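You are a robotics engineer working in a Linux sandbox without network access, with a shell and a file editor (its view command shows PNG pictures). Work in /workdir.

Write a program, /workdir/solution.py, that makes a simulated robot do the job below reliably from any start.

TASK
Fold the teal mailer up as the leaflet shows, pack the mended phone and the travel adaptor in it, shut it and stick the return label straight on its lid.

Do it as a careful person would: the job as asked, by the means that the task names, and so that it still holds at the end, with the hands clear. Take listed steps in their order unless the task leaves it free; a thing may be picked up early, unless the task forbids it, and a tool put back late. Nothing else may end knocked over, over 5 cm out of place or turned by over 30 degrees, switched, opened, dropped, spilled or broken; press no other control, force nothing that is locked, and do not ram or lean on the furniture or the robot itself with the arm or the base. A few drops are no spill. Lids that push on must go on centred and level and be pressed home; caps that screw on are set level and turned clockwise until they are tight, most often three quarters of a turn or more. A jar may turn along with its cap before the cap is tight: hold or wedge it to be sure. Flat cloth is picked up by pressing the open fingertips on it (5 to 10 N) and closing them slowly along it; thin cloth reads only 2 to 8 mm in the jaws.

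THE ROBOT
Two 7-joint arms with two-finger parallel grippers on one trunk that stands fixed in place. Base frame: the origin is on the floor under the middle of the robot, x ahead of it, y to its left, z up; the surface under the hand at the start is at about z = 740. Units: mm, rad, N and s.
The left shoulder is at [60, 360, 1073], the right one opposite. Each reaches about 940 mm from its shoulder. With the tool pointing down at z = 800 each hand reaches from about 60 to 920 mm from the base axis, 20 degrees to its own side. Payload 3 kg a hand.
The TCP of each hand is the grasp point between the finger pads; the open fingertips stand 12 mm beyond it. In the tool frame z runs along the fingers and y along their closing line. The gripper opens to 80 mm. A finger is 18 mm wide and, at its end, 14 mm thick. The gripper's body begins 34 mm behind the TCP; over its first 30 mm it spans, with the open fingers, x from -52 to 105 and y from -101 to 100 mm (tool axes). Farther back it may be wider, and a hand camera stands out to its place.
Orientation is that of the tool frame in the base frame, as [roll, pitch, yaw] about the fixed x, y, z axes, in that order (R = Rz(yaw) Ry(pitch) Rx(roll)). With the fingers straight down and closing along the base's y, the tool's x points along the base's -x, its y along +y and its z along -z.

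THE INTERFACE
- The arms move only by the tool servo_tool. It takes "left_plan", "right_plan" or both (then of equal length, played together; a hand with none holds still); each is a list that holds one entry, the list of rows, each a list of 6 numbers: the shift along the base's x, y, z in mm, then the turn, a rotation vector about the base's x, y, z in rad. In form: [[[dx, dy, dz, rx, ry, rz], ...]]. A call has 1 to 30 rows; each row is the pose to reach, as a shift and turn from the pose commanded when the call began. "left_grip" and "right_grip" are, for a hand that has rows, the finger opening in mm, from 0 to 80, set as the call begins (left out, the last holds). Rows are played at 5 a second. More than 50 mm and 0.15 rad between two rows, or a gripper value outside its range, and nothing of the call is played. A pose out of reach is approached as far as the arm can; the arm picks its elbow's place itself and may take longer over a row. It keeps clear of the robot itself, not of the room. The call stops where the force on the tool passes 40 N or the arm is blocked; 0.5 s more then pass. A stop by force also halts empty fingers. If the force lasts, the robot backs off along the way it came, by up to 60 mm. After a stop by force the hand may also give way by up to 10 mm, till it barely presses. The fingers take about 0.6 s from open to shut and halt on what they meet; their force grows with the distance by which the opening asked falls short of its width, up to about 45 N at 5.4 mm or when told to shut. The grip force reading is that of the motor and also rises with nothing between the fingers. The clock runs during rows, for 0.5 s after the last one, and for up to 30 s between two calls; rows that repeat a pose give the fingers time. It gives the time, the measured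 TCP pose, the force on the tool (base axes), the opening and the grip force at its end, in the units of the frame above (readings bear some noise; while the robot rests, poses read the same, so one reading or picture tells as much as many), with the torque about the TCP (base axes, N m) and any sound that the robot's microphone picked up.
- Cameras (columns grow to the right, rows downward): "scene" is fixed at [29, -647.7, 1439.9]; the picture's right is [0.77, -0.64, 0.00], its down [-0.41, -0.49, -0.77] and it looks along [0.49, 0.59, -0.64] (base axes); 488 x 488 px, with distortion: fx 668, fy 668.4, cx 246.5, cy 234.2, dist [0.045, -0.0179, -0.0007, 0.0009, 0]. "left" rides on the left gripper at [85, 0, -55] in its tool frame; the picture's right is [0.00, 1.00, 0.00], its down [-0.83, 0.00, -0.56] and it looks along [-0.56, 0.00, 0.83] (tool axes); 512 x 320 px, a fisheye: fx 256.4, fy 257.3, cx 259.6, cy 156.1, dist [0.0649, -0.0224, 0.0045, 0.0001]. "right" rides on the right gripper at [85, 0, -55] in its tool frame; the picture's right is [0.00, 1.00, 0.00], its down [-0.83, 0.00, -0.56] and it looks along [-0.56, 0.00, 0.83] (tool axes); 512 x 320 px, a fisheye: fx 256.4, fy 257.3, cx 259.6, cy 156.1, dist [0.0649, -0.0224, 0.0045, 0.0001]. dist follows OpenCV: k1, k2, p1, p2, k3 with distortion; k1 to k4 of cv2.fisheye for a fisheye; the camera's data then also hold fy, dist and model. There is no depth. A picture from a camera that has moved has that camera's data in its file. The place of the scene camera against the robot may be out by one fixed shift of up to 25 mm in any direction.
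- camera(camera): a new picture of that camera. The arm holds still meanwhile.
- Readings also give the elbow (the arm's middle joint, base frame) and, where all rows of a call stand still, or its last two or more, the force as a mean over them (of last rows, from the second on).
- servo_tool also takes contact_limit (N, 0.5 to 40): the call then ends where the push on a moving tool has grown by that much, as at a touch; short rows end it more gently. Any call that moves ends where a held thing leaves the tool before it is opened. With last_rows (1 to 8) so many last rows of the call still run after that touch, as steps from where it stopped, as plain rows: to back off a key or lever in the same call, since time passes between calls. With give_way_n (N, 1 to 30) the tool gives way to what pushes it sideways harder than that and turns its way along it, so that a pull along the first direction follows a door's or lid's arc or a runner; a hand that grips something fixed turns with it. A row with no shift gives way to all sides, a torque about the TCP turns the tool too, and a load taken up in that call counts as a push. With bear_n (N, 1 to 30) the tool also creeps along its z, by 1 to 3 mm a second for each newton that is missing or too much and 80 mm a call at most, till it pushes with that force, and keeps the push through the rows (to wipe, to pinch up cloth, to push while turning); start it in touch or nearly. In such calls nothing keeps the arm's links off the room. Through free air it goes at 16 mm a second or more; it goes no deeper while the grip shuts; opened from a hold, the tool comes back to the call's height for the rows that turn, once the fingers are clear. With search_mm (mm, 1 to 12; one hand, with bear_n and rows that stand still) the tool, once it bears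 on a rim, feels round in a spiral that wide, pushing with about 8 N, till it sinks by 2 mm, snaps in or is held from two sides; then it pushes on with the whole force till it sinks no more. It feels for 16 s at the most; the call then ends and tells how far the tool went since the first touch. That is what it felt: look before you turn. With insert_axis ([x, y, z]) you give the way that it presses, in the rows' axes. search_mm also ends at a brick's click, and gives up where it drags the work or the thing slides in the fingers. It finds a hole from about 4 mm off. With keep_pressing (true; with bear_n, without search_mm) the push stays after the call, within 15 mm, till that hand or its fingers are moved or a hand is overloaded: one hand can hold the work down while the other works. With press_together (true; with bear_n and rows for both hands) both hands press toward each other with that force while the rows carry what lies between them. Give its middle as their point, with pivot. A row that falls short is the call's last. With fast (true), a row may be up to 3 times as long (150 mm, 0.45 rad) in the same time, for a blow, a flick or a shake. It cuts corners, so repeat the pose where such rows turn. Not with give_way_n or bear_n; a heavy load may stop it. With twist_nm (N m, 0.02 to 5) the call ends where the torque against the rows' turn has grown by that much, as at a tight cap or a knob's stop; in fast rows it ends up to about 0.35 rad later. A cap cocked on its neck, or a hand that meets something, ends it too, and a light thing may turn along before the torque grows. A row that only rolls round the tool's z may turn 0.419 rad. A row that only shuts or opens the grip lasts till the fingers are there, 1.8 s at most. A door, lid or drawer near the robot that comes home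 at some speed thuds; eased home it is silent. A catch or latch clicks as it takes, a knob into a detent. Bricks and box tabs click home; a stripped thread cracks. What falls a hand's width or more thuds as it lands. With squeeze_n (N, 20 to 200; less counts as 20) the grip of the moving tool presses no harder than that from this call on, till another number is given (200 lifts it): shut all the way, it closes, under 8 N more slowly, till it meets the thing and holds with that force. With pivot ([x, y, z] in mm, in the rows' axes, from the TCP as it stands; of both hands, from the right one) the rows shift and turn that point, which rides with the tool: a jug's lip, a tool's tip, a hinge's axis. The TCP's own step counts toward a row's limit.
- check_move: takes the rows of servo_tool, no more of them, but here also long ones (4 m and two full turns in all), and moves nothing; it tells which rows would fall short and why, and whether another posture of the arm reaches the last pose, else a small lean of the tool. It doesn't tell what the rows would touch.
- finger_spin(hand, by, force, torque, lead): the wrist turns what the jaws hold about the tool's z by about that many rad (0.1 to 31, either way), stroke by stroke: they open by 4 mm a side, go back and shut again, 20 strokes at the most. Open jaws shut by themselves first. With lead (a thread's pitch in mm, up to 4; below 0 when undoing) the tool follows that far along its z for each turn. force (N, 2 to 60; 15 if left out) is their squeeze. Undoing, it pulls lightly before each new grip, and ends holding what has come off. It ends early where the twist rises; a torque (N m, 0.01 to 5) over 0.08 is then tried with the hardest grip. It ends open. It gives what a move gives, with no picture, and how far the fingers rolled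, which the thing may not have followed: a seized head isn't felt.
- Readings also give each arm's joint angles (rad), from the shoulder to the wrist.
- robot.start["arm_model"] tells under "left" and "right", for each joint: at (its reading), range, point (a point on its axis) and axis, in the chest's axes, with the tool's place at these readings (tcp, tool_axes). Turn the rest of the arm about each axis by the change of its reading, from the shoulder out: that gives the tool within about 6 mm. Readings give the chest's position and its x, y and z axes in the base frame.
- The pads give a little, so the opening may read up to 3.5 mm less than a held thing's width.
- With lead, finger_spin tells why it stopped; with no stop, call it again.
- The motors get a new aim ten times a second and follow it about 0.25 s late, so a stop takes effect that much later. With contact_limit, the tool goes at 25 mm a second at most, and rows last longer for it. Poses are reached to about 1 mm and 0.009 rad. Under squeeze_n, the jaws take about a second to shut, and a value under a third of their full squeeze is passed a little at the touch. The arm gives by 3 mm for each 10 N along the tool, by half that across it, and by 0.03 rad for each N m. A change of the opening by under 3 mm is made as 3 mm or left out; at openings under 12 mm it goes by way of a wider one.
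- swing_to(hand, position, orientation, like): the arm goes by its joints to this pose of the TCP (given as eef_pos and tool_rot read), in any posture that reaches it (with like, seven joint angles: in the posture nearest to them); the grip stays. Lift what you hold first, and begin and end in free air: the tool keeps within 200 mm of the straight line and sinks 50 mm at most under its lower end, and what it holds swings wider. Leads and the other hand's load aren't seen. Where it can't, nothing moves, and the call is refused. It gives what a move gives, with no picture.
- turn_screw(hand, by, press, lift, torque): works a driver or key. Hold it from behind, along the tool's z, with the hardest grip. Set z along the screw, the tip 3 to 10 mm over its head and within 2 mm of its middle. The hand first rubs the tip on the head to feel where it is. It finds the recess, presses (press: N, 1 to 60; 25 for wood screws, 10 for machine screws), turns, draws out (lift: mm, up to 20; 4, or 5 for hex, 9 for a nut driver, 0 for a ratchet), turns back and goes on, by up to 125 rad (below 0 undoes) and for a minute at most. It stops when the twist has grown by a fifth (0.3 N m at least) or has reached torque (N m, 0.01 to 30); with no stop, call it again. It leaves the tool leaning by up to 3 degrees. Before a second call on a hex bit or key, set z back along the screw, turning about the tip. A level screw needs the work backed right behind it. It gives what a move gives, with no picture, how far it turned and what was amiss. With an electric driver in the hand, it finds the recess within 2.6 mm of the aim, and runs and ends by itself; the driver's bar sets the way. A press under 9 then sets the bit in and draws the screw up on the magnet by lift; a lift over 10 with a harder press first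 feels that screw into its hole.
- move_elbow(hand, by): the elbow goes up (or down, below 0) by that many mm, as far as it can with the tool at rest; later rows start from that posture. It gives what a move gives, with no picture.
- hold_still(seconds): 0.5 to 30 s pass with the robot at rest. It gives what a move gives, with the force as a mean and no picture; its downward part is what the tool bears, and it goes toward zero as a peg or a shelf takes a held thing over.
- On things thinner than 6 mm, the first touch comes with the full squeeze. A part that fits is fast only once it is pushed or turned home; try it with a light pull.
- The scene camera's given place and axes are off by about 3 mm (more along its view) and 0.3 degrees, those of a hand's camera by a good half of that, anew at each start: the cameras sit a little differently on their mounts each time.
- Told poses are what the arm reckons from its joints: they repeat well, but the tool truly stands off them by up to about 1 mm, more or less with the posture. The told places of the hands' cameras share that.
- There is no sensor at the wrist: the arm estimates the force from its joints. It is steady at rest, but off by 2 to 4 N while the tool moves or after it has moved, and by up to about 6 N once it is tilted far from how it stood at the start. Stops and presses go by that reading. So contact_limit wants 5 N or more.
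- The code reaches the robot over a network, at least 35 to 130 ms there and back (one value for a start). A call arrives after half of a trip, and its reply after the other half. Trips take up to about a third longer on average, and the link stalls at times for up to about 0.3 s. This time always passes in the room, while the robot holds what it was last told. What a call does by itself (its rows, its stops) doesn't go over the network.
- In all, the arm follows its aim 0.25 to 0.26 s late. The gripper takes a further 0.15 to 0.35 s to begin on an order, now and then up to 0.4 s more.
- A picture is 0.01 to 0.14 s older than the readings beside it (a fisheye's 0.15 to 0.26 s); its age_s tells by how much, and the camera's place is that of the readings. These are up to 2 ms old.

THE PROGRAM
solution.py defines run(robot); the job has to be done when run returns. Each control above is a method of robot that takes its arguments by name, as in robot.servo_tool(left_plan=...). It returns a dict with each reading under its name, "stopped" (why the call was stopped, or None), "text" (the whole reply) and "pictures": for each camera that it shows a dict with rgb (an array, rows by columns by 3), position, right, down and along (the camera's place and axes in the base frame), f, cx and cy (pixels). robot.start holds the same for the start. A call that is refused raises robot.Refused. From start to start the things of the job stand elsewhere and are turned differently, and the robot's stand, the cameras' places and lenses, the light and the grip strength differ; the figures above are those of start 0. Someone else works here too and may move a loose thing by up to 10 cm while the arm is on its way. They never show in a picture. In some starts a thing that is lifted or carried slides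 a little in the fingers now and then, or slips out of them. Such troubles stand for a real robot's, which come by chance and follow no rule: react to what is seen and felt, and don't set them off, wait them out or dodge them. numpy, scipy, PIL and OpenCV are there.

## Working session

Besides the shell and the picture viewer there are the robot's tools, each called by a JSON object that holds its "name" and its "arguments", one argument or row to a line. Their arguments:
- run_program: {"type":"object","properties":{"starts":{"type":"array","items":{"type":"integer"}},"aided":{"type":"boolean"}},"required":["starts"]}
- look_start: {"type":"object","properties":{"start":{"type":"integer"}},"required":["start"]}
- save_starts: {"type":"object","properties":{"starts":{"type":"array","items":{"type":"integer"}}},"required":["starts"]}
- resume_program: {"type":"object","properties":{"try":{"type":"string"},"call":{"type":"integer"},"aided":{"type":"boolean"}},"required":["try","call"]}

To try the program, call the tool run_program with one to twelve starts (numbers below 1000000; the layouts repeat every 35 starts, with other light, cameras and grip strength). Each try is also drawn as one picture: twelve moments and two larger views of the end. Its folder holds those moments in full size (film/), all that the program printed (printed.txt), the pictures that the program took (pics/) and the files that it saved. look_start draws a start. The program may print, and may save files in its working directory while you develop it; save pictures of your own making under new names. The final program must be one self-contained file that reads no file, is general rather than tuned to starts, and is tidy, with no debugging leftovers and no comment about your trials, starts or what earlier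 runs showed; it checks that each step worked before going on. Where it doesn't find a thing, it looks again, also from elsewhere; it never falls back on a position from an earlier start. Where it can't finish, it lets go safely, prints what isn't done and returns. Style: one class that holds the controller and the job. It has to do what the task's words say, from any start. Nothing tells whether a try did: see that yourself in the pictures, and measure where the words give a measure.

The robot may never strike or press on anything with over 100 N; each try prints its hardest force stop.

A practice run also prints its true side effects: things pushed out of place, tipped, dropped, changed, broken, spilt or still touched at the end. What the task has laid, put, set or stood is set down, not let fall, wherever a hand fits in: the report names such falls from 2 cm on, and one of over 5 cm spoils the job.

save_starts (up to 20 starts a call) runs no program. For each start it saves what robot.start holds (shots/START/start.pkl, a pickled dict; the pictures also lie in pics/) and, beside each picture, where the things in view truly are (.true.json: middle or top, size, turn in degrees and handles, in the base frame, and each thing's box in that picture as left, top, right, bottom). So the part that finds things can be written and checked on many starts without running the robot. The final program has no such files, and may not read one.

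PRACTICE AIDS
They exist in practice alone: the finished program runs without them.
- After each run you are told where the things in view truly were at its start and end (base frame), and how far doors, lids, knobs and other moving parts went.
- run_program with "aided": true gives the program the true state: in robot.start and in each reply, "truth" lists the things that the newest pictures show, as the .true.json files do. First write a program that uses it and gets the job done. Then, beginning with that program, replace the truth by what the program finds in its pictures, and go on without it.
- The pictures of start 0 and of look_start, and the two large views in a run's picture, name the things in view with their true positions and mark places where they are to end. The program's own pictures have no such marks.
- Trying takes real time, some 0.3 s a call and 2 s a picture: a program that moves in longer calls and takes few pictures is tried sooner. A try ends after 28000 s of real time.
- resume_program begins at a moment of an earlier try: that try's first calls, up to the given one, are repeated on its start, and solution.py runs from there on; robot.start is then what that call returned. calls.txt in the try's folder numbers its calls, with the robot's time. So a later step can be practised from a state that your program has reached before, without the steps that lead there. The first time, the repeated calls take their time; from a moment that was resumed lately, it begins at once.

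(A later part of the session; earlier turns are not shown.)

```bash
cd /workdir && cat src/a_head.py src/b_arms.py
```

```text
"""Folds the teal mailer, packs the phone and the adaptor, shuts it and sticks the label on.

Lengths are in mm and angles in degrees. Poses are 4 x 4 matrices. The mailer's own frame has
its origin on the table under the middle of its base, x to its right and y toward its lid.
"""
from contextlib import suppress
from heapq import heappop, heappush
from itertools import product
from types import SimpleNamespace

import cv2
import numpy as np
from numpy.linalg import inv, norm
from scipy.ndimage import map_coordinates
from scipy.spatial.transform import Rotation

SIDE = {'left': -1, 'right': 1}
OTHER = {'left': 'right', 'right': 'left'}


def vec(*values):
    return np.array(values, float)


def sind(angle):
    return np.sin(np.radians(angle))


def cosd(angle):
    return np.cos(np.radians(angle))


def wrap(angle):
    return (angle + 180) % 360 - 180


def at(x=0, y=0, z=0):
    pose = np.eye(4)
    pose[:3, 3] = x, y, z
    return pose


def turn(rotation_vector):
    pose = np.eye(4)
    pose[:3, :3] = cv2.Rodrigues(np.radians(vec(*rotation_vector)))[0]
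    return pose


def rx(angle):
    return turn((angle, 0, 0))


def ry(angle):
    return turn((0, angle, 0))


def rz(angle):
    return turn((0, 0, angle))


def flat(x, y, yaw):
    return at(x, y) @ rz(yaw)


def yaw_of(pose):
    return np.degrees(np.arctan2(pose[..., 1, 0], pose[..., 0, 0]))


def apply(pose, points):
    """Carries 2D or 3D points by a pose, or by a stack of poses."""
    n = np.shape(points)[-1]
    moved = points @ np.swapaxes(pose[..., :n, :n], -1, -2)
    return moved + (pose[:n, 3] if pose.ndim == 2 else pose[:, None, :n, 3])


def step_to(a, b):
    """The shift and the turn (a rotation vector in rad) that lead from pose a to pose b."""
    spin = Rotation.from_matrix(b[:3, :3] @ a[:3, :3].T).as_rotvec()
    return np.r_[b[:3, 3] - a[:3, 3], spin]


def between(a, b, share):
    step = step_to(a, b) * share
    pose = turn(np.degrees(step[3:])) @ a
    pose[:3, 3] = a[:3, 3] + step[:3]
    return pose


def tool(camera, tilt=0):
    """Fingers down with the camera toward this azimuth; tilt raises the view to that side."""
    return rz(camera - 180) @ ry(tilt) @ np.diag([-1.0, 1, -1, 1])


def put(point, attitude, spot=(0, 0, 12)):
    """The tool pose that brings a spot of the hand (the fingertips) to a point."""
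    return at(*point[:3]) @ attitude @ at(*-vec(*spot))


def mirror(pose, side):
    """A tool pose at the mailer's right, or its mirror image at the left."""
    return np.diag([side, 1, 1, 1.0]) @ pose @ np.diag([1, side, 1, 1.0])


def loop(corners, step=6):
    """Points along a polygon, counterclockwise."""
    corners = np.array(corners, float)
    if cv2.contourArea(corners.astype(np.float32), True) < 0:
        corners = corners[::-1]
    return np.vstack([np.linspace(a, b, int(norm(b - a) / step) + 2)[:-1]
                      for a, b in zip(corners, np.roll(corners, -1, 0))])


def rect(x0, x1, y0, y1):
    return [(x0, y0), (x1, y0), (x1, y1), (x0, y1)]


def rounded(hx, hy, r):
    return [((hx - r) * np.sign(cosd(q + 45)) + r * cosd(q + a),
             (hy - r) * np.sign(sind(q + 45)) + r * sind(q + a))
            for q in range(0, 360, 90) for a in (0, 45, 90)]


def raised(points, z):
    return np.c_[points, np.full(len(points), z)]


def gap(points, pose, half):
    """How far points lie outside a rectangle on the table (below 0 inside it)."""
    q = np.abs(apply(inv(pose), points)) - half
    return norm(np.maximum(q, 0), axis=-1) + np.minimum(q.max(-1), 0)


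def blank_panels():
    """Each panel of the blank: its parent, a point and the axis of its crease, its outline."""
    def both(half):
        return half + [(-x, y) for x, y in half[::-1]]

    ear = [(84.9, 54.7), (129, 54.7), (132.4, 58), (132.4, 97), (106.5, 111.3), (84.9, 113)]
    wing = [(76.9, 117), (85, 118), (100, 126), (115, 141), (130, 160), (130, 189), (76.9, 206)]
    inner = [(158.1, -48.5), (219.5, -45.5), (219.5, 45.5), (158.1, 48.5)]
    panels = {
        'base': (None, (0, 0), (0, 0), rect(-88.3, 88.3, -51.5, 51.5)),
        'front': ('base', (0, -51.5), (-1, 0),
                  both([(85, -51.5), (85, -114), (11, -114), (8, -106), (2, -103)])),
        'back': ('base', (0, 51.5), (1, 0), rect(-85, 85, 51.5, 114.5)),
        'lid': ('back', (0, 114.5), (1, 0), rect(-77, 77, 114.5, 214.1)),
        'flap': ('lid', (0, 214.1), (1, 0),
                 both([(71.5, 214.1), (71.5, 245), (68, 257), (59, 266.5), (46, 270)]))}
    for hand, side in SIDE.items():
        for name, parent, crease, outline in (
                ('front ear', 'front', 84.9, np.multiply(ear, (1, -1))),
                ('back ear', 'back', 84.9, ear),
                ('wing', 'lid', 76.9, wing),
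                ('outer', 'base', 88.3, rect(88.3, 151.3, -53, 53)),
                ('top', hand + ' outer', 151.3, rect(151.3, 158.1, -48.5, 48.5)),
                ('inner', hand + ' top', 158.1, inner)):
            panels[f'{hand} {name}'] = (parent, (side * crease, 0), (0, -side),
                                        np.multiply(outline, (side, 1)))
    return {name: (parent, vec(*point, 0), vec(*axis, 0), loop(outline))
            for name, (parent, point, axis, outline) in panels.items()}


PANELS = blank_panels()
BLANK = np.vstack([panel[3] for panel in PANELS.values()])
# The outline of a hand and its camera, seen along the fingers.
HAND = [(-28, -102), (28, -102), (28, -20), (107, -20), (107, 20), (28, 20), (28, 102), (-28, 102)]
# The loose things: half sizes, corner radius, height of the top, and the colour they show by.
THINGS = {'phone': (vec(28.5, 60), 8, 16, 'orange'),
          'adaptor': (vec(21, 23), 4, 22, 'bright'),
          'label': (vec(44, 32), 1, 75.3, 'bright')}


class Trouble(Exception):
    """A step did not work."""


class MailerJob:
    """Controls the robot and does the job."""

    TABLE = 740
    CELL = 3

    def __init__(self, robot):
        self.robot = robot
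        self.last = robot.start
        self.arm_model = robot.start.get('arm_model')
        self.chest = at(*robot.start['chest position'])
        self.chest[:3, :3] = np.transpose(robot.start['chest axes'])
        self.aim = {hand: self.pose(hand) for hand in SIDE}
        self.mount = {hand: np.eye(4) for hand in SIDE}
        self.grid = np.stack(np.meshgrid(np.arange(200.0, 1050, self.CELL),
                                         np.arange(-600.0, 780, self.CELL), indexing='ij'), -1)
        self.box = at(z=self.TABLE)
        self.folds = {}
        self.things = {}
        self.travel_height = 950
        self.clicked = False
        self.clamp_height = None
        self.holder = None
        self.label_hand = None
        self.label_slant = 42

    # ---------------------------------------------------------------- moving

    def pose(self, hand):
        pose = at(*self.last[hand + '_eef_pos'])
        pose[:3, :3] = Rotation.from_euler('xyz', self.last[hand + '_tool_rot']).as_matrix()
        return pose

    def here(self, hand):
        """The pose that a hand was last sent to, in the mailer's frame."""
        return inv(self.box) @ self.aim[hand]

    def force(self, hand):
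        return vec(*self.last[hand + '_ft_force'])

    def width(self, hand):
        return self.last[hand + '_width']

    def rows_along(self, paths, step, turn_step):
        """Cuts the hands' paths into rows that keep in step and slow down at the end."""
        count = max(len(path) for path in paths.values())
        paths = {hand: [self.aim[hand]] + path + path[-1:] * (count - len(path))
                 for hand, path in paths.items()}
        legs = np.array([[step_to(a, b) for a, b in zip(path, path[1:])]
                         for path in paths.values()])
        lengths = norm(legs[..., :3], axis=2).max(0)
        angles = np.degrees(norm(legs[..., 3:], axis=2).max(0))
        cost = np.maximum(np.maximum(lengths / step, angles / turn_step), 1e-6)
        marks = np.r_[0, np.cumsum(cost)]
        tail = vec(0, 0.12, 0.42, 1.02) if lengths[-1] / cost[-1] > 12 else vec(0)
        tail = marks[-1] - tail[tail < marks[-1]][::-1]
        rows = []
        for mark in np.r_[np.linspace(0, tail[0], int(tail[0] - 1e-6) + 2)[1:-1], tail]:
            leg = min(np.searchsorted(marks, mark, 'right') - 1, count - 1)
            rows.append({hand: between(path[leg], path[leg + 1], (mark - marks[leg]) / cost[leg])
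                         for hand, path in paths.items()})
        return rows

    def go(self, paths, grips=None, step=45, turn_step=8, hold=0, frame=None, load=False,
           slack=4, **options):
        """Moves hands through poses (in the mailer's frame unless another is given).

        With load, the call's stop for a thing that has left the jaws raises Trouble; so does an
        end more than slack short of the last pose.
        """
        frame = self.box if frame is None else frame
        paths = {hand: list(frame @ np.reshape(path, (-1, 4, 4))) for hand, path in paths.items()}
        rows = self.rows_along(paths, step, turn_step)
        rows += rows[-1:] * hold
        restarts = 0
        while rows:
            count = 20 if len(rows) > 30 else len(rows)
            plans = {hand: np.array([step_to(self.aim[hand], row[hand]) for row in rows[:count]])
                     for hand in paths}
            far = np.max([norm(plan[:, 3:], axis=1) for plan in plans.values()], 0) > 2.9
            count = max(far.argmax(), 1) if far.any() else count
            self.last = self.robot.servo_tool(
                **{hand + '_plan': [plan[:count].tolist()] for hand, plan in plans.items()},
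                **{hand + '_grip': grip for hand, grip in (grips or {}).items()}, **options)
            stopped, short = self.last['stopped'], 'out of reach' in self.last['text']
            self.clicked |= 'click' in self.last['text']
            for hand in paths:
                astray = stopped or short or 'bear_n' in options
                self.aim[hand] = self.pose(hand) if astray else rows[count - 1][hand]
            misses = [max(norm(step_to(self.aim[hand], row[hand]) * vec(1, 1, 1, 90, 90, 90))
                          for hand in paths) for row in rows[:count]]
            if stopped and 'held thing' in stopped and not load and restarts < 4:
                restarts, count = restarts + 1, np.argmin(misses)
            elif stopped and 'contact_limit' in options:
                return
            elif stopped or (short and misses[-1] > slack):
                raise Trouble(stopped or 'a pose is out of reach')
            rows = rows[count:]

    def move(self, hand, path, grip=None, **options):
        self.go({hand: path}, None if grip is None else {hand: grip}, **options)

    def jaws(self, hand, grip, hold=3):
        """Opens or shuts a hand. The robot then gives up a push of that hand, so its aim is read anew."""
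        self.move(hand, self.here(hand), grip, hold=hold)
        if norm(self.force(hand)) < 5 and norm(step_to(self.aim[hand], self.pose(hand))[:3]) > 2.5:
            self.aim[hand] = self.pose(hand)

    def lift(self, hand, by, grip=None, **options):
        self.move(hand, at(z=by) @ self.here(hand), grip, **options)

    def withdraw(self, hand, by):
        self.move(hand, self.here(hand) @ at(z=-by))

    def rise(self, hand, height):
        if self.aim[hand][2, 3] < height - 1:
            self.lift(hand, height - self.aim[hand][2, 3])

    # ---------------------------------------------------------------- postures

    def links(self, hand, joints):
        """For many sets of joint angles: the tool's place and axes, the joints' points and axes."""
        model, points, axes = self.arm_model[hand], [], []
        chain = np.tile(self.chest, (len(joints), 1, 1))
        for angle, rest, point, axis in zip(joints.T, model['at'], np.array(model['point']),
                                            np.array(model['axis'])):
            points.append(chain[:, :3, :3] @ point + chain[:, :3, 3])
            axes.append(chain[:, :3, :3] @ axis)
            link = np.tile(np.eye(4), (len(joints), 1, 1))
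            link[:, :3, :3] = Rotation.from_rotvec(np.outer(angle - rest, axis)).as_matrix()
            link[:, :3, 3] = point - link[:, :3, :3] @ point
            chain = chain @ link
        return (chain[:, :3, :3] @ model['tcp'] + chain[:, :3, 3],
                chain[:, :3, :3] @ np.transpose(model['tool_axes']),
                np.stack(points, 1), np.stack(axes, 1))

    def track(self, hand, joints, pose, rounds):
        """Draws many sets of joint angles toward a tool pose; gives them and their misses."""
        for _ in range(rounds):
            place, attitude, points, axes = self.links(hand, joints)
            miss = np.c_[(pose[:3, 3] - place) / 400,
                         Rotation.from_matrix(pose[:3, :3] @ attitude.swapaxes(1, 2)).as_rotvec()]
            effect = np.concatenate([np.cross(axes, place[:, None] - points) / 400, axes], 2)
            damped = effect.swapaxes(1, 2) @ effect + 1e-3 * np.eye(6)
            change = (effect @ np.linalg.solve(damped, miss[..., None]))[..., 0]
            joints = joints + change / np.maximum(1, np.abs(change).max(1, keepdims=True) / 0.4)
        return joints, norm(miss, axis=1)

    def arm_balls(self, hand, joints):
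        """Middles of balls along an arm from its elbow to its hand."""
        place, attitude, points, axes = self.links(hand, joints)
        elbow, wrist, along = points[:, 3], points[:, 4], attitude[:, :, 2]
        return np.stack([elbow, (elbow + wrist) / 2, (elbow + 3 * wrist) / 4, wrist,
                         wrist - 70 * axes[:, 5], wrist - 45 * axes[:, 5] + (elbow - wrist) / 3,
                         place - 235 * along, place - 150 * along], 1)

    def postures_for(self, hand, path):
        """Joint angles from which an arm can follow a path, with their scores, the best first.

        Good ones keep off the joints' ends, the other arm and the table, with the elbow outside.
        """
        low, high = np.transpose(self.arm_model[hand]['range'])
        now = vec(*self.last[hand + '_joint angles'])
        scatter = np.random.default_rng(0).normal(0, 1, (150, 7)) * (1, 0.6, 1, 0.2, 0.9, 0.5, 1.6)
        joints = np.vstack([now, vec(0.3, 0.2, 0.1, 2.2, 0, 0.7, -0.7) + scatter])
        joints = self.track(hand, joints, path[0], 30)[0]
        first = joints = (joints - (low + high) / 2 + np.pi) % (2 * np.pi) - np.pi + (low + high) / 2
        other = self.arm_balls(OTHER[hand], np.array([self.last[OTHER[hand] + '_joint angles']]))[0]
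        margin, outside, free = (np.full(len(joints), enough) for enough in (0.4, 330.0, 60.0))
        for a, b in zip(path[:1] + path, path):
            step = step_to(a, b)
            count = int(max(norm(step[:3]) / 40, np.degrees(norm(step[3:])) / 8)) + 1
            for k in range(count):
                joints, miss = self.track(hand, joints, between(a, b, (k + 1) / count), 3)
                balls = self.arm_balls(hand, joints)
                room = np.minimum(joints - low - 0.35 * np.eye(7)[3], high - joints).min(1)
                margin = np.minimum(margin, room - 20 * np.maximum(miss - 0.005, 0))
                sideways = -SIDE[hand] * balls[:, 0, 1]
                outside = np.min([outside, sideways, 880 - sideways, balls[:, 0, 2] - 850], 0)
                free = np.min([free, norm(balls[:, :, None] - other, axis=3).min((1, 2)) - 110,
                               balls[:, :6, 2].min(1) - self.TABLE - 65], 0)
        score = margin + outside / 600 + free / 100 - 0.03 * norm(first - now, axis=1)
        ranking = []
        for k in np.argsort(-score):
            if all(norm(first[k] - posture) > 1.3 for posture, _ in ranking):
                ranking.append((first[k], score[k]))
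        return ranking

    def can_follow(self, hand, path):
        rows = [step_to(self.aim[hand], pose).tolist() for pose in path[:30]]
        with suppress(self.robot.Refused):
            return 'short' not in self.robot.check_move(**{hand + '_plan': [rows]})['text']
        return True

    def swing(self, hand, pose, posture, splits=0):
        """Takes a hand to a pose in free air by the arm's joints; tells whether there was a way.

        With splits, a swing that is refused as a whole is made in halves.
        """
        try:
            self.last = self.robot.swing_to(
                hand=hand, position=pose[:3, 3].tolist(), like=posture.tolist(),
                orientation=Rotation.from_matrix(pose[:3, :3]).as_euler('xyz').tolist())
        except self.robot.Refused:
            if not splits:
                return False
            halfway = (posture[None] + self.last[hand + '_joint angles']) / 2
            via = at(30, 0, 20) @ between(self.aim[hand], pose, 0.5)
            via[:3, :3] = self.links(hand, halfway)[1][0]
            return (self.swing(hand, via, self.track(hand, halfway, via, 10)[0][0], splits - 1)
                    and self.swing(hand, pose, posture, splits - 1))
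        self.aim[hand] = self.pose(hand)
        if 'held thing' in (self.last['stopped'] or ''):
            return self.swing(hand, pose, posture, splits)
        if self.last['stopped']:
            raise Trouble(self.last['stopped'])
        return True

    def poise(self, hand, path, height):
        """Takes a hand above a path (base frame); tells whether the arm can follow it from there."""
        top = at(z=max(height - path[0][2, 3], 0)) @ path[0]
        self.rise(hand, height)
        tried = []
        for out, splits in ((0, 0), (100, 0), (200, 0), (0, 2), (100, 2), (200, 2), (50, 3)):
            stage = at(0, -SIDE[hand] * out, out / 4) @ top
            ranking = self.postures_for(hand, [stage, top] + path)
            for posture, score in ranking[:2]:
                if score > ranking[0][1] - 0.3 and self.swing(hand, stage, posture, splits):
                    if self.can_follow(hand, [top] + path):
                        return True
                    tried.append((score, stage, posture))
            if len(tried) > 1:
                self.swing(hand, *max(tried, key=lambda choice: choice[0])[1:], 2)
                break
        return False

    def reach(self, hand, path, grip=None, height=None, frame=None):
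        """Takes a hand from above to the first pose of a path, in a posture that suits all of it."""
        height = height or self.travel_height
        path = list((self.box if frame is None else frame) @ np.array(path))
        self.poise(hand, path, height)
        self.move(hand, [at(z=max(height - path[0][2, 3], 0)) @ path[0], path[0]], grip,
                  frame=np.eye(4))

    def home(self, hand):
        """Puts a hand out of the way on its own side."""
        y = self.box[1, 3] / 2 - SIDE[hand] * 300
        self.reach(hand, [at(540, y, 980) @ tool(180)], frame=np.eye(4))
```

```bash
cd /workdir && cat src/c_eyes.py
```

```text
    # ---------------------------------------------------------------- pictures

    def hand_balls(self, hand, own):
        """Balls (middle and radius) that wrap a hand, and its arm unless it is the viewer's."""
        half = self.last[hand + '_width'] / 2
        balls = [(0, side * (half + y), z, r) for side in (-1, 1)
                 for y, z, r in ((7, 4, 14), (10, -12, 17), (13, -28, 20))]
        balls += [(0, y, z, 35) for y in range(-75, 76, 25) for z in (-60, -95)]
        if not own:
            balls += [(85, 0, -55, 28), (50, 0, -70, 20), (-37, 0, -55, 26),
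                      (0, 0, -150, 75), (0, 0, -210, 75)]
        balls = np.array(balls, float)
        balls[:, :3] = apply(self.pose(hand), balls[:, :3])
        arm = self.arm_balls(hand, np.array([self.last[hand + '_joint angles']]))[0]
        return balls if own else np.vstack([balls, raised(arm, 80)])

    def view_of(self, hand, picture):
        """A picture as colour maps, balanced on the grey of the table, with its camera."""
        rgb = np.asarray(picture['rgb'], np.float32)
        grey = (np.ptp(rgb, axis=2) < 0.28 * rgb.max(2)) & (rgb.max(2) > 80)
        white = np.median(rgb[grey], 0) if grey.sum() > 500 else rgb.mean()
        red, green, blue = np.moveaxis(rgb / white, 2, 0)
        bright = (red + green + blue) / 3
        slope = np.hypot(*np.gradient(np.log(cv2.GaussianBlur(bright, (0, 0), 1.2) + 0.05)))
        camera = at(*picture['position'])
        camera[:3, :3] = np.array([picture[axis] for axis in ('right', 'down', 'along')]).T
        return SimpleNamespace(
            hand=hand, camera=camera, dist=picture['dist'],
            focal=vec(picture['f'], picture['fy']),
            middle=vec(picture['cx'], picture['cy']) - 0.5,
            balls=np.vstack([self.hand_balls(h, h == hand) for h in SIDE]),
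            maps={'teal': green - red - 2 * np.maximum(blue - green - 0.03, 0),
                  'orange': red - green, 'dark': 1 - blue, 'bright': bright,
                  'busy': cv2.dilate(slope, np.ones((5, 5), np.uint8))})

    def picture(self, hand):
        return self.view_of(hand, self.robot.camera(camera=hand)['pictures'][hand])

    def project(self, view, points):
        p = apply(inv(view.camera @ self.mount[view.hand]), points)
        r = norm(p[:, :2], axis=1) + 1e-9
        angle = np.arctan2(r, p[:, 2])
        angle = np.minimum(angle, 1.5)
        bent = angle * np.polyval([*view.dist[::-1], 1], angle ** 2)
        return view.middle + view.focal * p[:, :2] * (bent / r)[:, None]

    def in_sight(self, view, points):
        """Which points lie in the picture and are not hidden by the robot."""
        pixels = self.project(view, points)
        seen = ((pixels > 4) & (pixels < vec(*view.maps['teal'].shape[::-1]) - 5)).all(1)
        rays = points[seen] - view.camera[:3, 3]
        length = norm(rays, axis=1, keepdims=True)
        middles = view.balls[:, :3] - view.camera[:3, 3]
        ahead = rays / length @ middles.T
        nearest = np.clip(ahead, 0, length)
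        miss = (middles ** 2).sum(1) - 2 * nearest * ahead + nearest ** 2
        seen[seen] = (miss > view.balls[:, 3] ** 2).all(1)
        return seen

    def sample(self, views, colour, points):
        """A colour at points in space, blended over the views; nan where none shows them."""
        total, weight = np.zeros((2, len(points)))
        for view in views:
            share = self.in_sight(view, points) / norm(points - view.camera[:3, 3], axis=1) ** 8
            pixels = self.project(view, points)
            total += share * map_coordinates(view.maps[colour], pixels.T[::-1], order=1)
            weight += share
        return total / np.where(weight > 0, weight, np.nan)

    def chart(self, views, colour, height):
        """The colour over the chart of the table, at a height above it."""
        points = raised(self.grid.reshape(-1, 2), self.TABLE + height)
        return self.sample(views, colour, points).reshape(self.grid.shape[:2])

    def match(self, chart, weights, radius, yaws):
        """The pose at which a pattern (weights by points in its frame) fits a chart best."""
        span = np.arange(-(radius // self.CELL), radius // self.CELL + 1) * self.CELL
        patch = np.stack(np.meshgrid(span, span, indexing='ij'), -1)
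        chart = np.nan_to_num(chart).astype(np.float32)
        best = (-np.inf, None)
        for yaw in yaws:
            kernel = weights(apply(rz(-yaw), patch)).astype(np.float32)
            score = cv2.filter2D(chart, -1, kernel, borderType=cv2.BORDER_CONSTANT)
            cell = np.unravel_index(score.argmax(), score.shape)
            if score[cell] > best[0]:
                best = score[cell], at(z=self.TABLE) @ flat(*self.grid[cell], yaw)
        return best

    def cover(self, view, faces):
        """Where the faces that are turned to the camera lie in the picture, in half pixels."""
        mask = np.zeros(np.multiply(view.maps['teal'].shape, 2), np.uint8)
        loops = [self.project(view, face).astype(np.float32) for face in faces]
        facing = [cv2.contourArea(points, True) < 0 for points in loops]
        for points, shown in zip(loops, facing):
            if shown:
                cv2.fillPoly(mask, [np.round(points * 16).astype(np.int32)], 1, shift=3)
        return mask, loops, facing

    def edges(self, view, faces, colour, reach):
        """Seeks the outline of the faces in a picture, up to reach pixels from where it should be.

        Gives the points' numbers, the outward normals, the offsets found and the share found.
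        """
        mask, loops, facing = self.cover(view, faces)
        mask = cv2.morphologyEx(mask, cv2.MORPH_CLOSE, np.ones((5, 5), np.uint8))
        tangents = np.vstack([np.roll(p, -1, 0) - np.roll(p, 1, 0) for p in loops])
        normals = tangents[:, ::-1] * (-1, 1) / (norm(tangents, axis=1, keepdims=True) + 1e-9)
        pixels = np.vstack(loops)

        def profile(image, offsets, scale=1):
            spots = pixels[:, None] + normals[:, None] * offsets[:, None]
            return map_coordinates(image, (spots * scale).T[::-1], order=1, mode='nearest').T

        covered = profile(mask, vec(-2, 1.5, 3.5), 2)
        index = np.flatnonzero(np.repeat(facing, [len(p) for p in loops])
                               & (covered == (1, 0, 0)).all(1)
                               & self.in_sight(view, np.vstack(faces)))
        pixels, normals = pixels[index], normals[index]
        offsets = np.arange(-reach - 2, reach + 2.1, 0.5)
        values = profile(view.maps[colour], offsets)
        fall = np.maximum(values[:, :-4] - values[:, 4:], 0)
        offsets, rows = offsets[2:-2], np.arange(len(index))
        likely = fall * np.exp(-(offsets / reach) ** 2 / 2)
        if colour == 'teal':
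            likely *= np.clip(1.5 - values[:, 4:] / (fall + 1e-3), 0, 1)
        peak = likely[:, 2:-2].argmax(1) + 2
        near = peak[:, None] + np.arange(-2, 3)
        weight = fall[rows[:, None], near] ** 2 + 1e-9
        found = (weight * offsets[near]).sum(1) / weight.sum(1)
        good = likely[rows, peak] > 0.06
        return index[good], normals[good], found[good], len(index)

    def fit(self, views, model, spread, colour, reaches=(16, 12, 8, 5, 4, 3, 3)):
        """Fits model(x), a list of faces, to its outline in the views; x is 0 +- spread.

        Gives x and the share of the outline that lies where it should.
        """
        x, prior = np.zeros(len(spread)), np.diag(1 / np.square(spread))
        for reach in reaches:
            faces = model(x)
            found = [self.edges(view, faces, colour, reach) for view in views]

            def outward(state):
                points = np.vstack(model(state))
                return np.concatenate([(self.project(view, points[index]) * normals).sum(1)
                                       for view, (index, normals, _, _) in zip(views, found)])

            now = outward(x)
            slopes = np.array([(outward(x + d) - now) / 0.05 for d in np.eye(len(x)) * 0.05]).T
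            offsets, change = np.concatenate([f[2] for f in found]), np.zeros(len(x))
            for _ in range(6):
                miss = offsets - slopes @ change
                weighted = slopes.T / (1 + (miss / (reach / 4)) ** 2) ** 2 / reach
                known = weighted @ slopes + prior
                change = np.linalg.solve(known, weighted @ offsets - prior @ x)
            x = x + change
        model(x)
        share = (np.abs(miss) < 1.5).sum() / max(sum(f[3] for f in found), 20)
        return x, share

    # ---------------------------------------------------------------- finding things

    @staticmethod
    def mailer_faces(pose, folds):
        """Both faces of each panel, with the creases folded by these angles."""
        poses, faces = {None: pose @ at(z=1.5)}, []
        for name, (parent, point, axis, outline) in PANELS.items():
            poses[name] = poses[parent] @ at(*point) @ turn(axis * folds.get(name, 0)) @ at(*-point)
            faces += [apply(poses[name], raised(outline, 1.5)),
                      apply(poses[name], raised(outline[::-1], -1.5))]
        return faces

    def find_blank(self, views):
        """The pose of the flat blank, wherever it lies, or None."""
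        mask = np.zeros((601, 601), np.uint8)
        for face in self.mailer_faces(at(300, 300), {}):
            cv2.fillPoly(mask, [face[:, 1::-1].round().astype(np.int32)], 1)
        pattern = 2.0 * mask - cv2.dilate(mask, np.ones((41, 41), np.uint8))
        chart = np.clip(self.chart(views, 'teal', 3) / 0.1 - 1.3, -1, 1)
        _, pose = self.match(chart, lambda p: map_coordinates(pattern, (p + 300).T, order=0).T,
                             300, range(0, 360, 5))
        x, share = self.fit(views, lambda x: self.mailer_faces(pose @ flat(*x), {})[::2],
                               (20, 20, 5), 'teal')
        return pose @ flat(*x) if share > 0.5 else None

    def calibrate(self, views):
        """Finds how each camera sits on its mount, from views of the flat blank from all round."""
        def model(x):
            for hand, part in zip(SIDE, x[3:].reshape(2, 6)):
                self.mount[hand] = at(*part[:3]) @ turn(part[3:])
            return self.mailer_faces(self.box @ flat(*x[:3]), {})[::2]

        spread = (5, 5, 2) + (1.5, 1.5, 1.5, 0.35, 0.35, 0.35) * 2
        self.box = self.box @ flat(*self.fit(views, model, spread, 'teal', (6, 4, 3, 3))[0][:3])

    def find_thing(self, name, views, base=0, within=None):
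        """The pose of the phone, the adaptor or the label, or None if the views don't show it.

        It lies base above the table, and within a mask of the chart if one is given.
        """
        half, radius, height, colour = THINGS[name]
        chart = self.chart(views, colour, base + height)

        def band(p, low, high, middle=np.eye(4), size=half):
            inside = (gap(p, middle, size) > low) & (gap(p, middle, size) <= high)
            return inside / inside.sum()

        if name == 'phone':
            chart, yaws, least = np.clip(chart / 0.3, 0, 1), range(0, 180, 6), 0.25

            def weights(p):
                return band(p, -4, 1) - band(p, -99, -9) - band(p, 14, 24)
        elif name == 'label':
            chart, yaws, least = np.clip(chart - 0.8, -0.4, 0.3), range(-180, 1, 5), 0.25

            def weights(p):
                feeder = band(p, -99, -3, at(0, 51), vec(60, 59)) * (gap(p, np.eye(4), half) > 4)
                return band(p, -99, -2) - feeder / feeder.sum()
        else:
            plain = (chart > 0.55) & (self.chart(views, 'teal', base + height) < 0.08)
            level = cv2.blur(np.where(plain, chart, 0), (41, 41))
            level /= cv2.blur(plain * 1.0, (41, 41)) + 1e-6
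            chart = np.where(plain, np.clip(chart / (level + 1e-6) - 1, -0.1, 0.3), 0)
            yaws, least = range(0, 180, 10), 0.07

            def weights(p):
                return band(p, -99, -2) - band(p, 3, 14)
        if within is not None:
            chart = np.where(within, chart, 0)
        score, pose = self.match(chart, weights, 130 if name == 'label' else 90, yaws)
        return self.fit_thing(name, views, pose @ at(z=base)) if score > least else None

    def fit_thing(self, name, views, pose):
        half, radius, height, colour = THINGS[name]
        outline = loop(rounded(*half, radius), 3)
        levels = (height, 2) if name == 'phone' else (height,)
        x, share = self.fit(
            views, lambda x: [apply(pose @ flat(*x), raised(outline, z)) for z in levels],
            (5, 5, 8), 'dark' if name == 'phone' else colour, (6, 5, 4, 3, 3))
        return pose @ flat(*x) if share > 0.45 else None

    def fit_mailer(self, views, pose, folds, changes):
        """The share of the outline found, and the pose and folds that fit the views best."""
        names = list(PANELS)[1:]
        guess = vec(*(folds.get(name, 0) for name in names))
        spread = [5, 5, 2] + [changes.get(name, (0, 3))[1] for name in names]
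        x, share = self.fit(
            views, lambda x: self.mailer_faces(pose @ flat(*x[:3]), dict(zip(names, guess + x[3:]))),
            spread, 'teal')
        return share, pose @ flat(*x[:3]), dict(zip(names, guess + x[3:]))

    def search_mailer(self, views, folds):
        """The pose, all round the one last known, at which the mailer covers the most teal."""
        points = np.vstack(self.mailer_faces(np.eye(4), folds)[::2])[::6]
        shifts = np.array([at(x, y) for x, y in product(range(-120, 121, 10), repeat=2)])
        best = (-np.inf, None)
        for yaw in range(-32, 33, 8):
            poses = self.box @ shifts @ rz(yaw)
            teal = self.sample(views, 'teal', apply(poses, points).reshape(-1, 3))
            score = np.nan_to_num(np.clip(teal / 0.1 - 1.3, -1, 1)).reshape(len(poses), -1).sum(1)
            if score.max() > best[0]:
                best = score.max(), poses[score.argmax()]
        return best[1]

    def measure(self, views, changes):
        """Corrects the mailer's pose and folds by the views; tells whether it was where it should be.

        changes gives a likely angle and a doubt for each fold that has just been worked on.
        """
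        hoped = {**self.folds, **{name: angle for name, (angle, _) in changes.items()}}
        undone = [{**hoped, name: self.folds.get(name, 0)} for name in changes] + [self.folds]
        fits = [self.fit_mailer(views, self.box, folds, changes)
                for folds in [hoped] + [folds for folds in undone if folds != hoped]]
        if max(fit[0] for fit in fits) < 0.65:
            fits.append(self.fit_mailer(views, self.search_mailer(views, hoped), hoped, changes))
        share, pose, folds = max(fits, key=lambda fit: fit[0] + 0.04 * (fit is fits[0]))
        if share < 0.5:
            return False
        shift = norm(step_to(self.box, pose)[:3])
        self.box, self.folds = pose, folds
        return shift < 20
```

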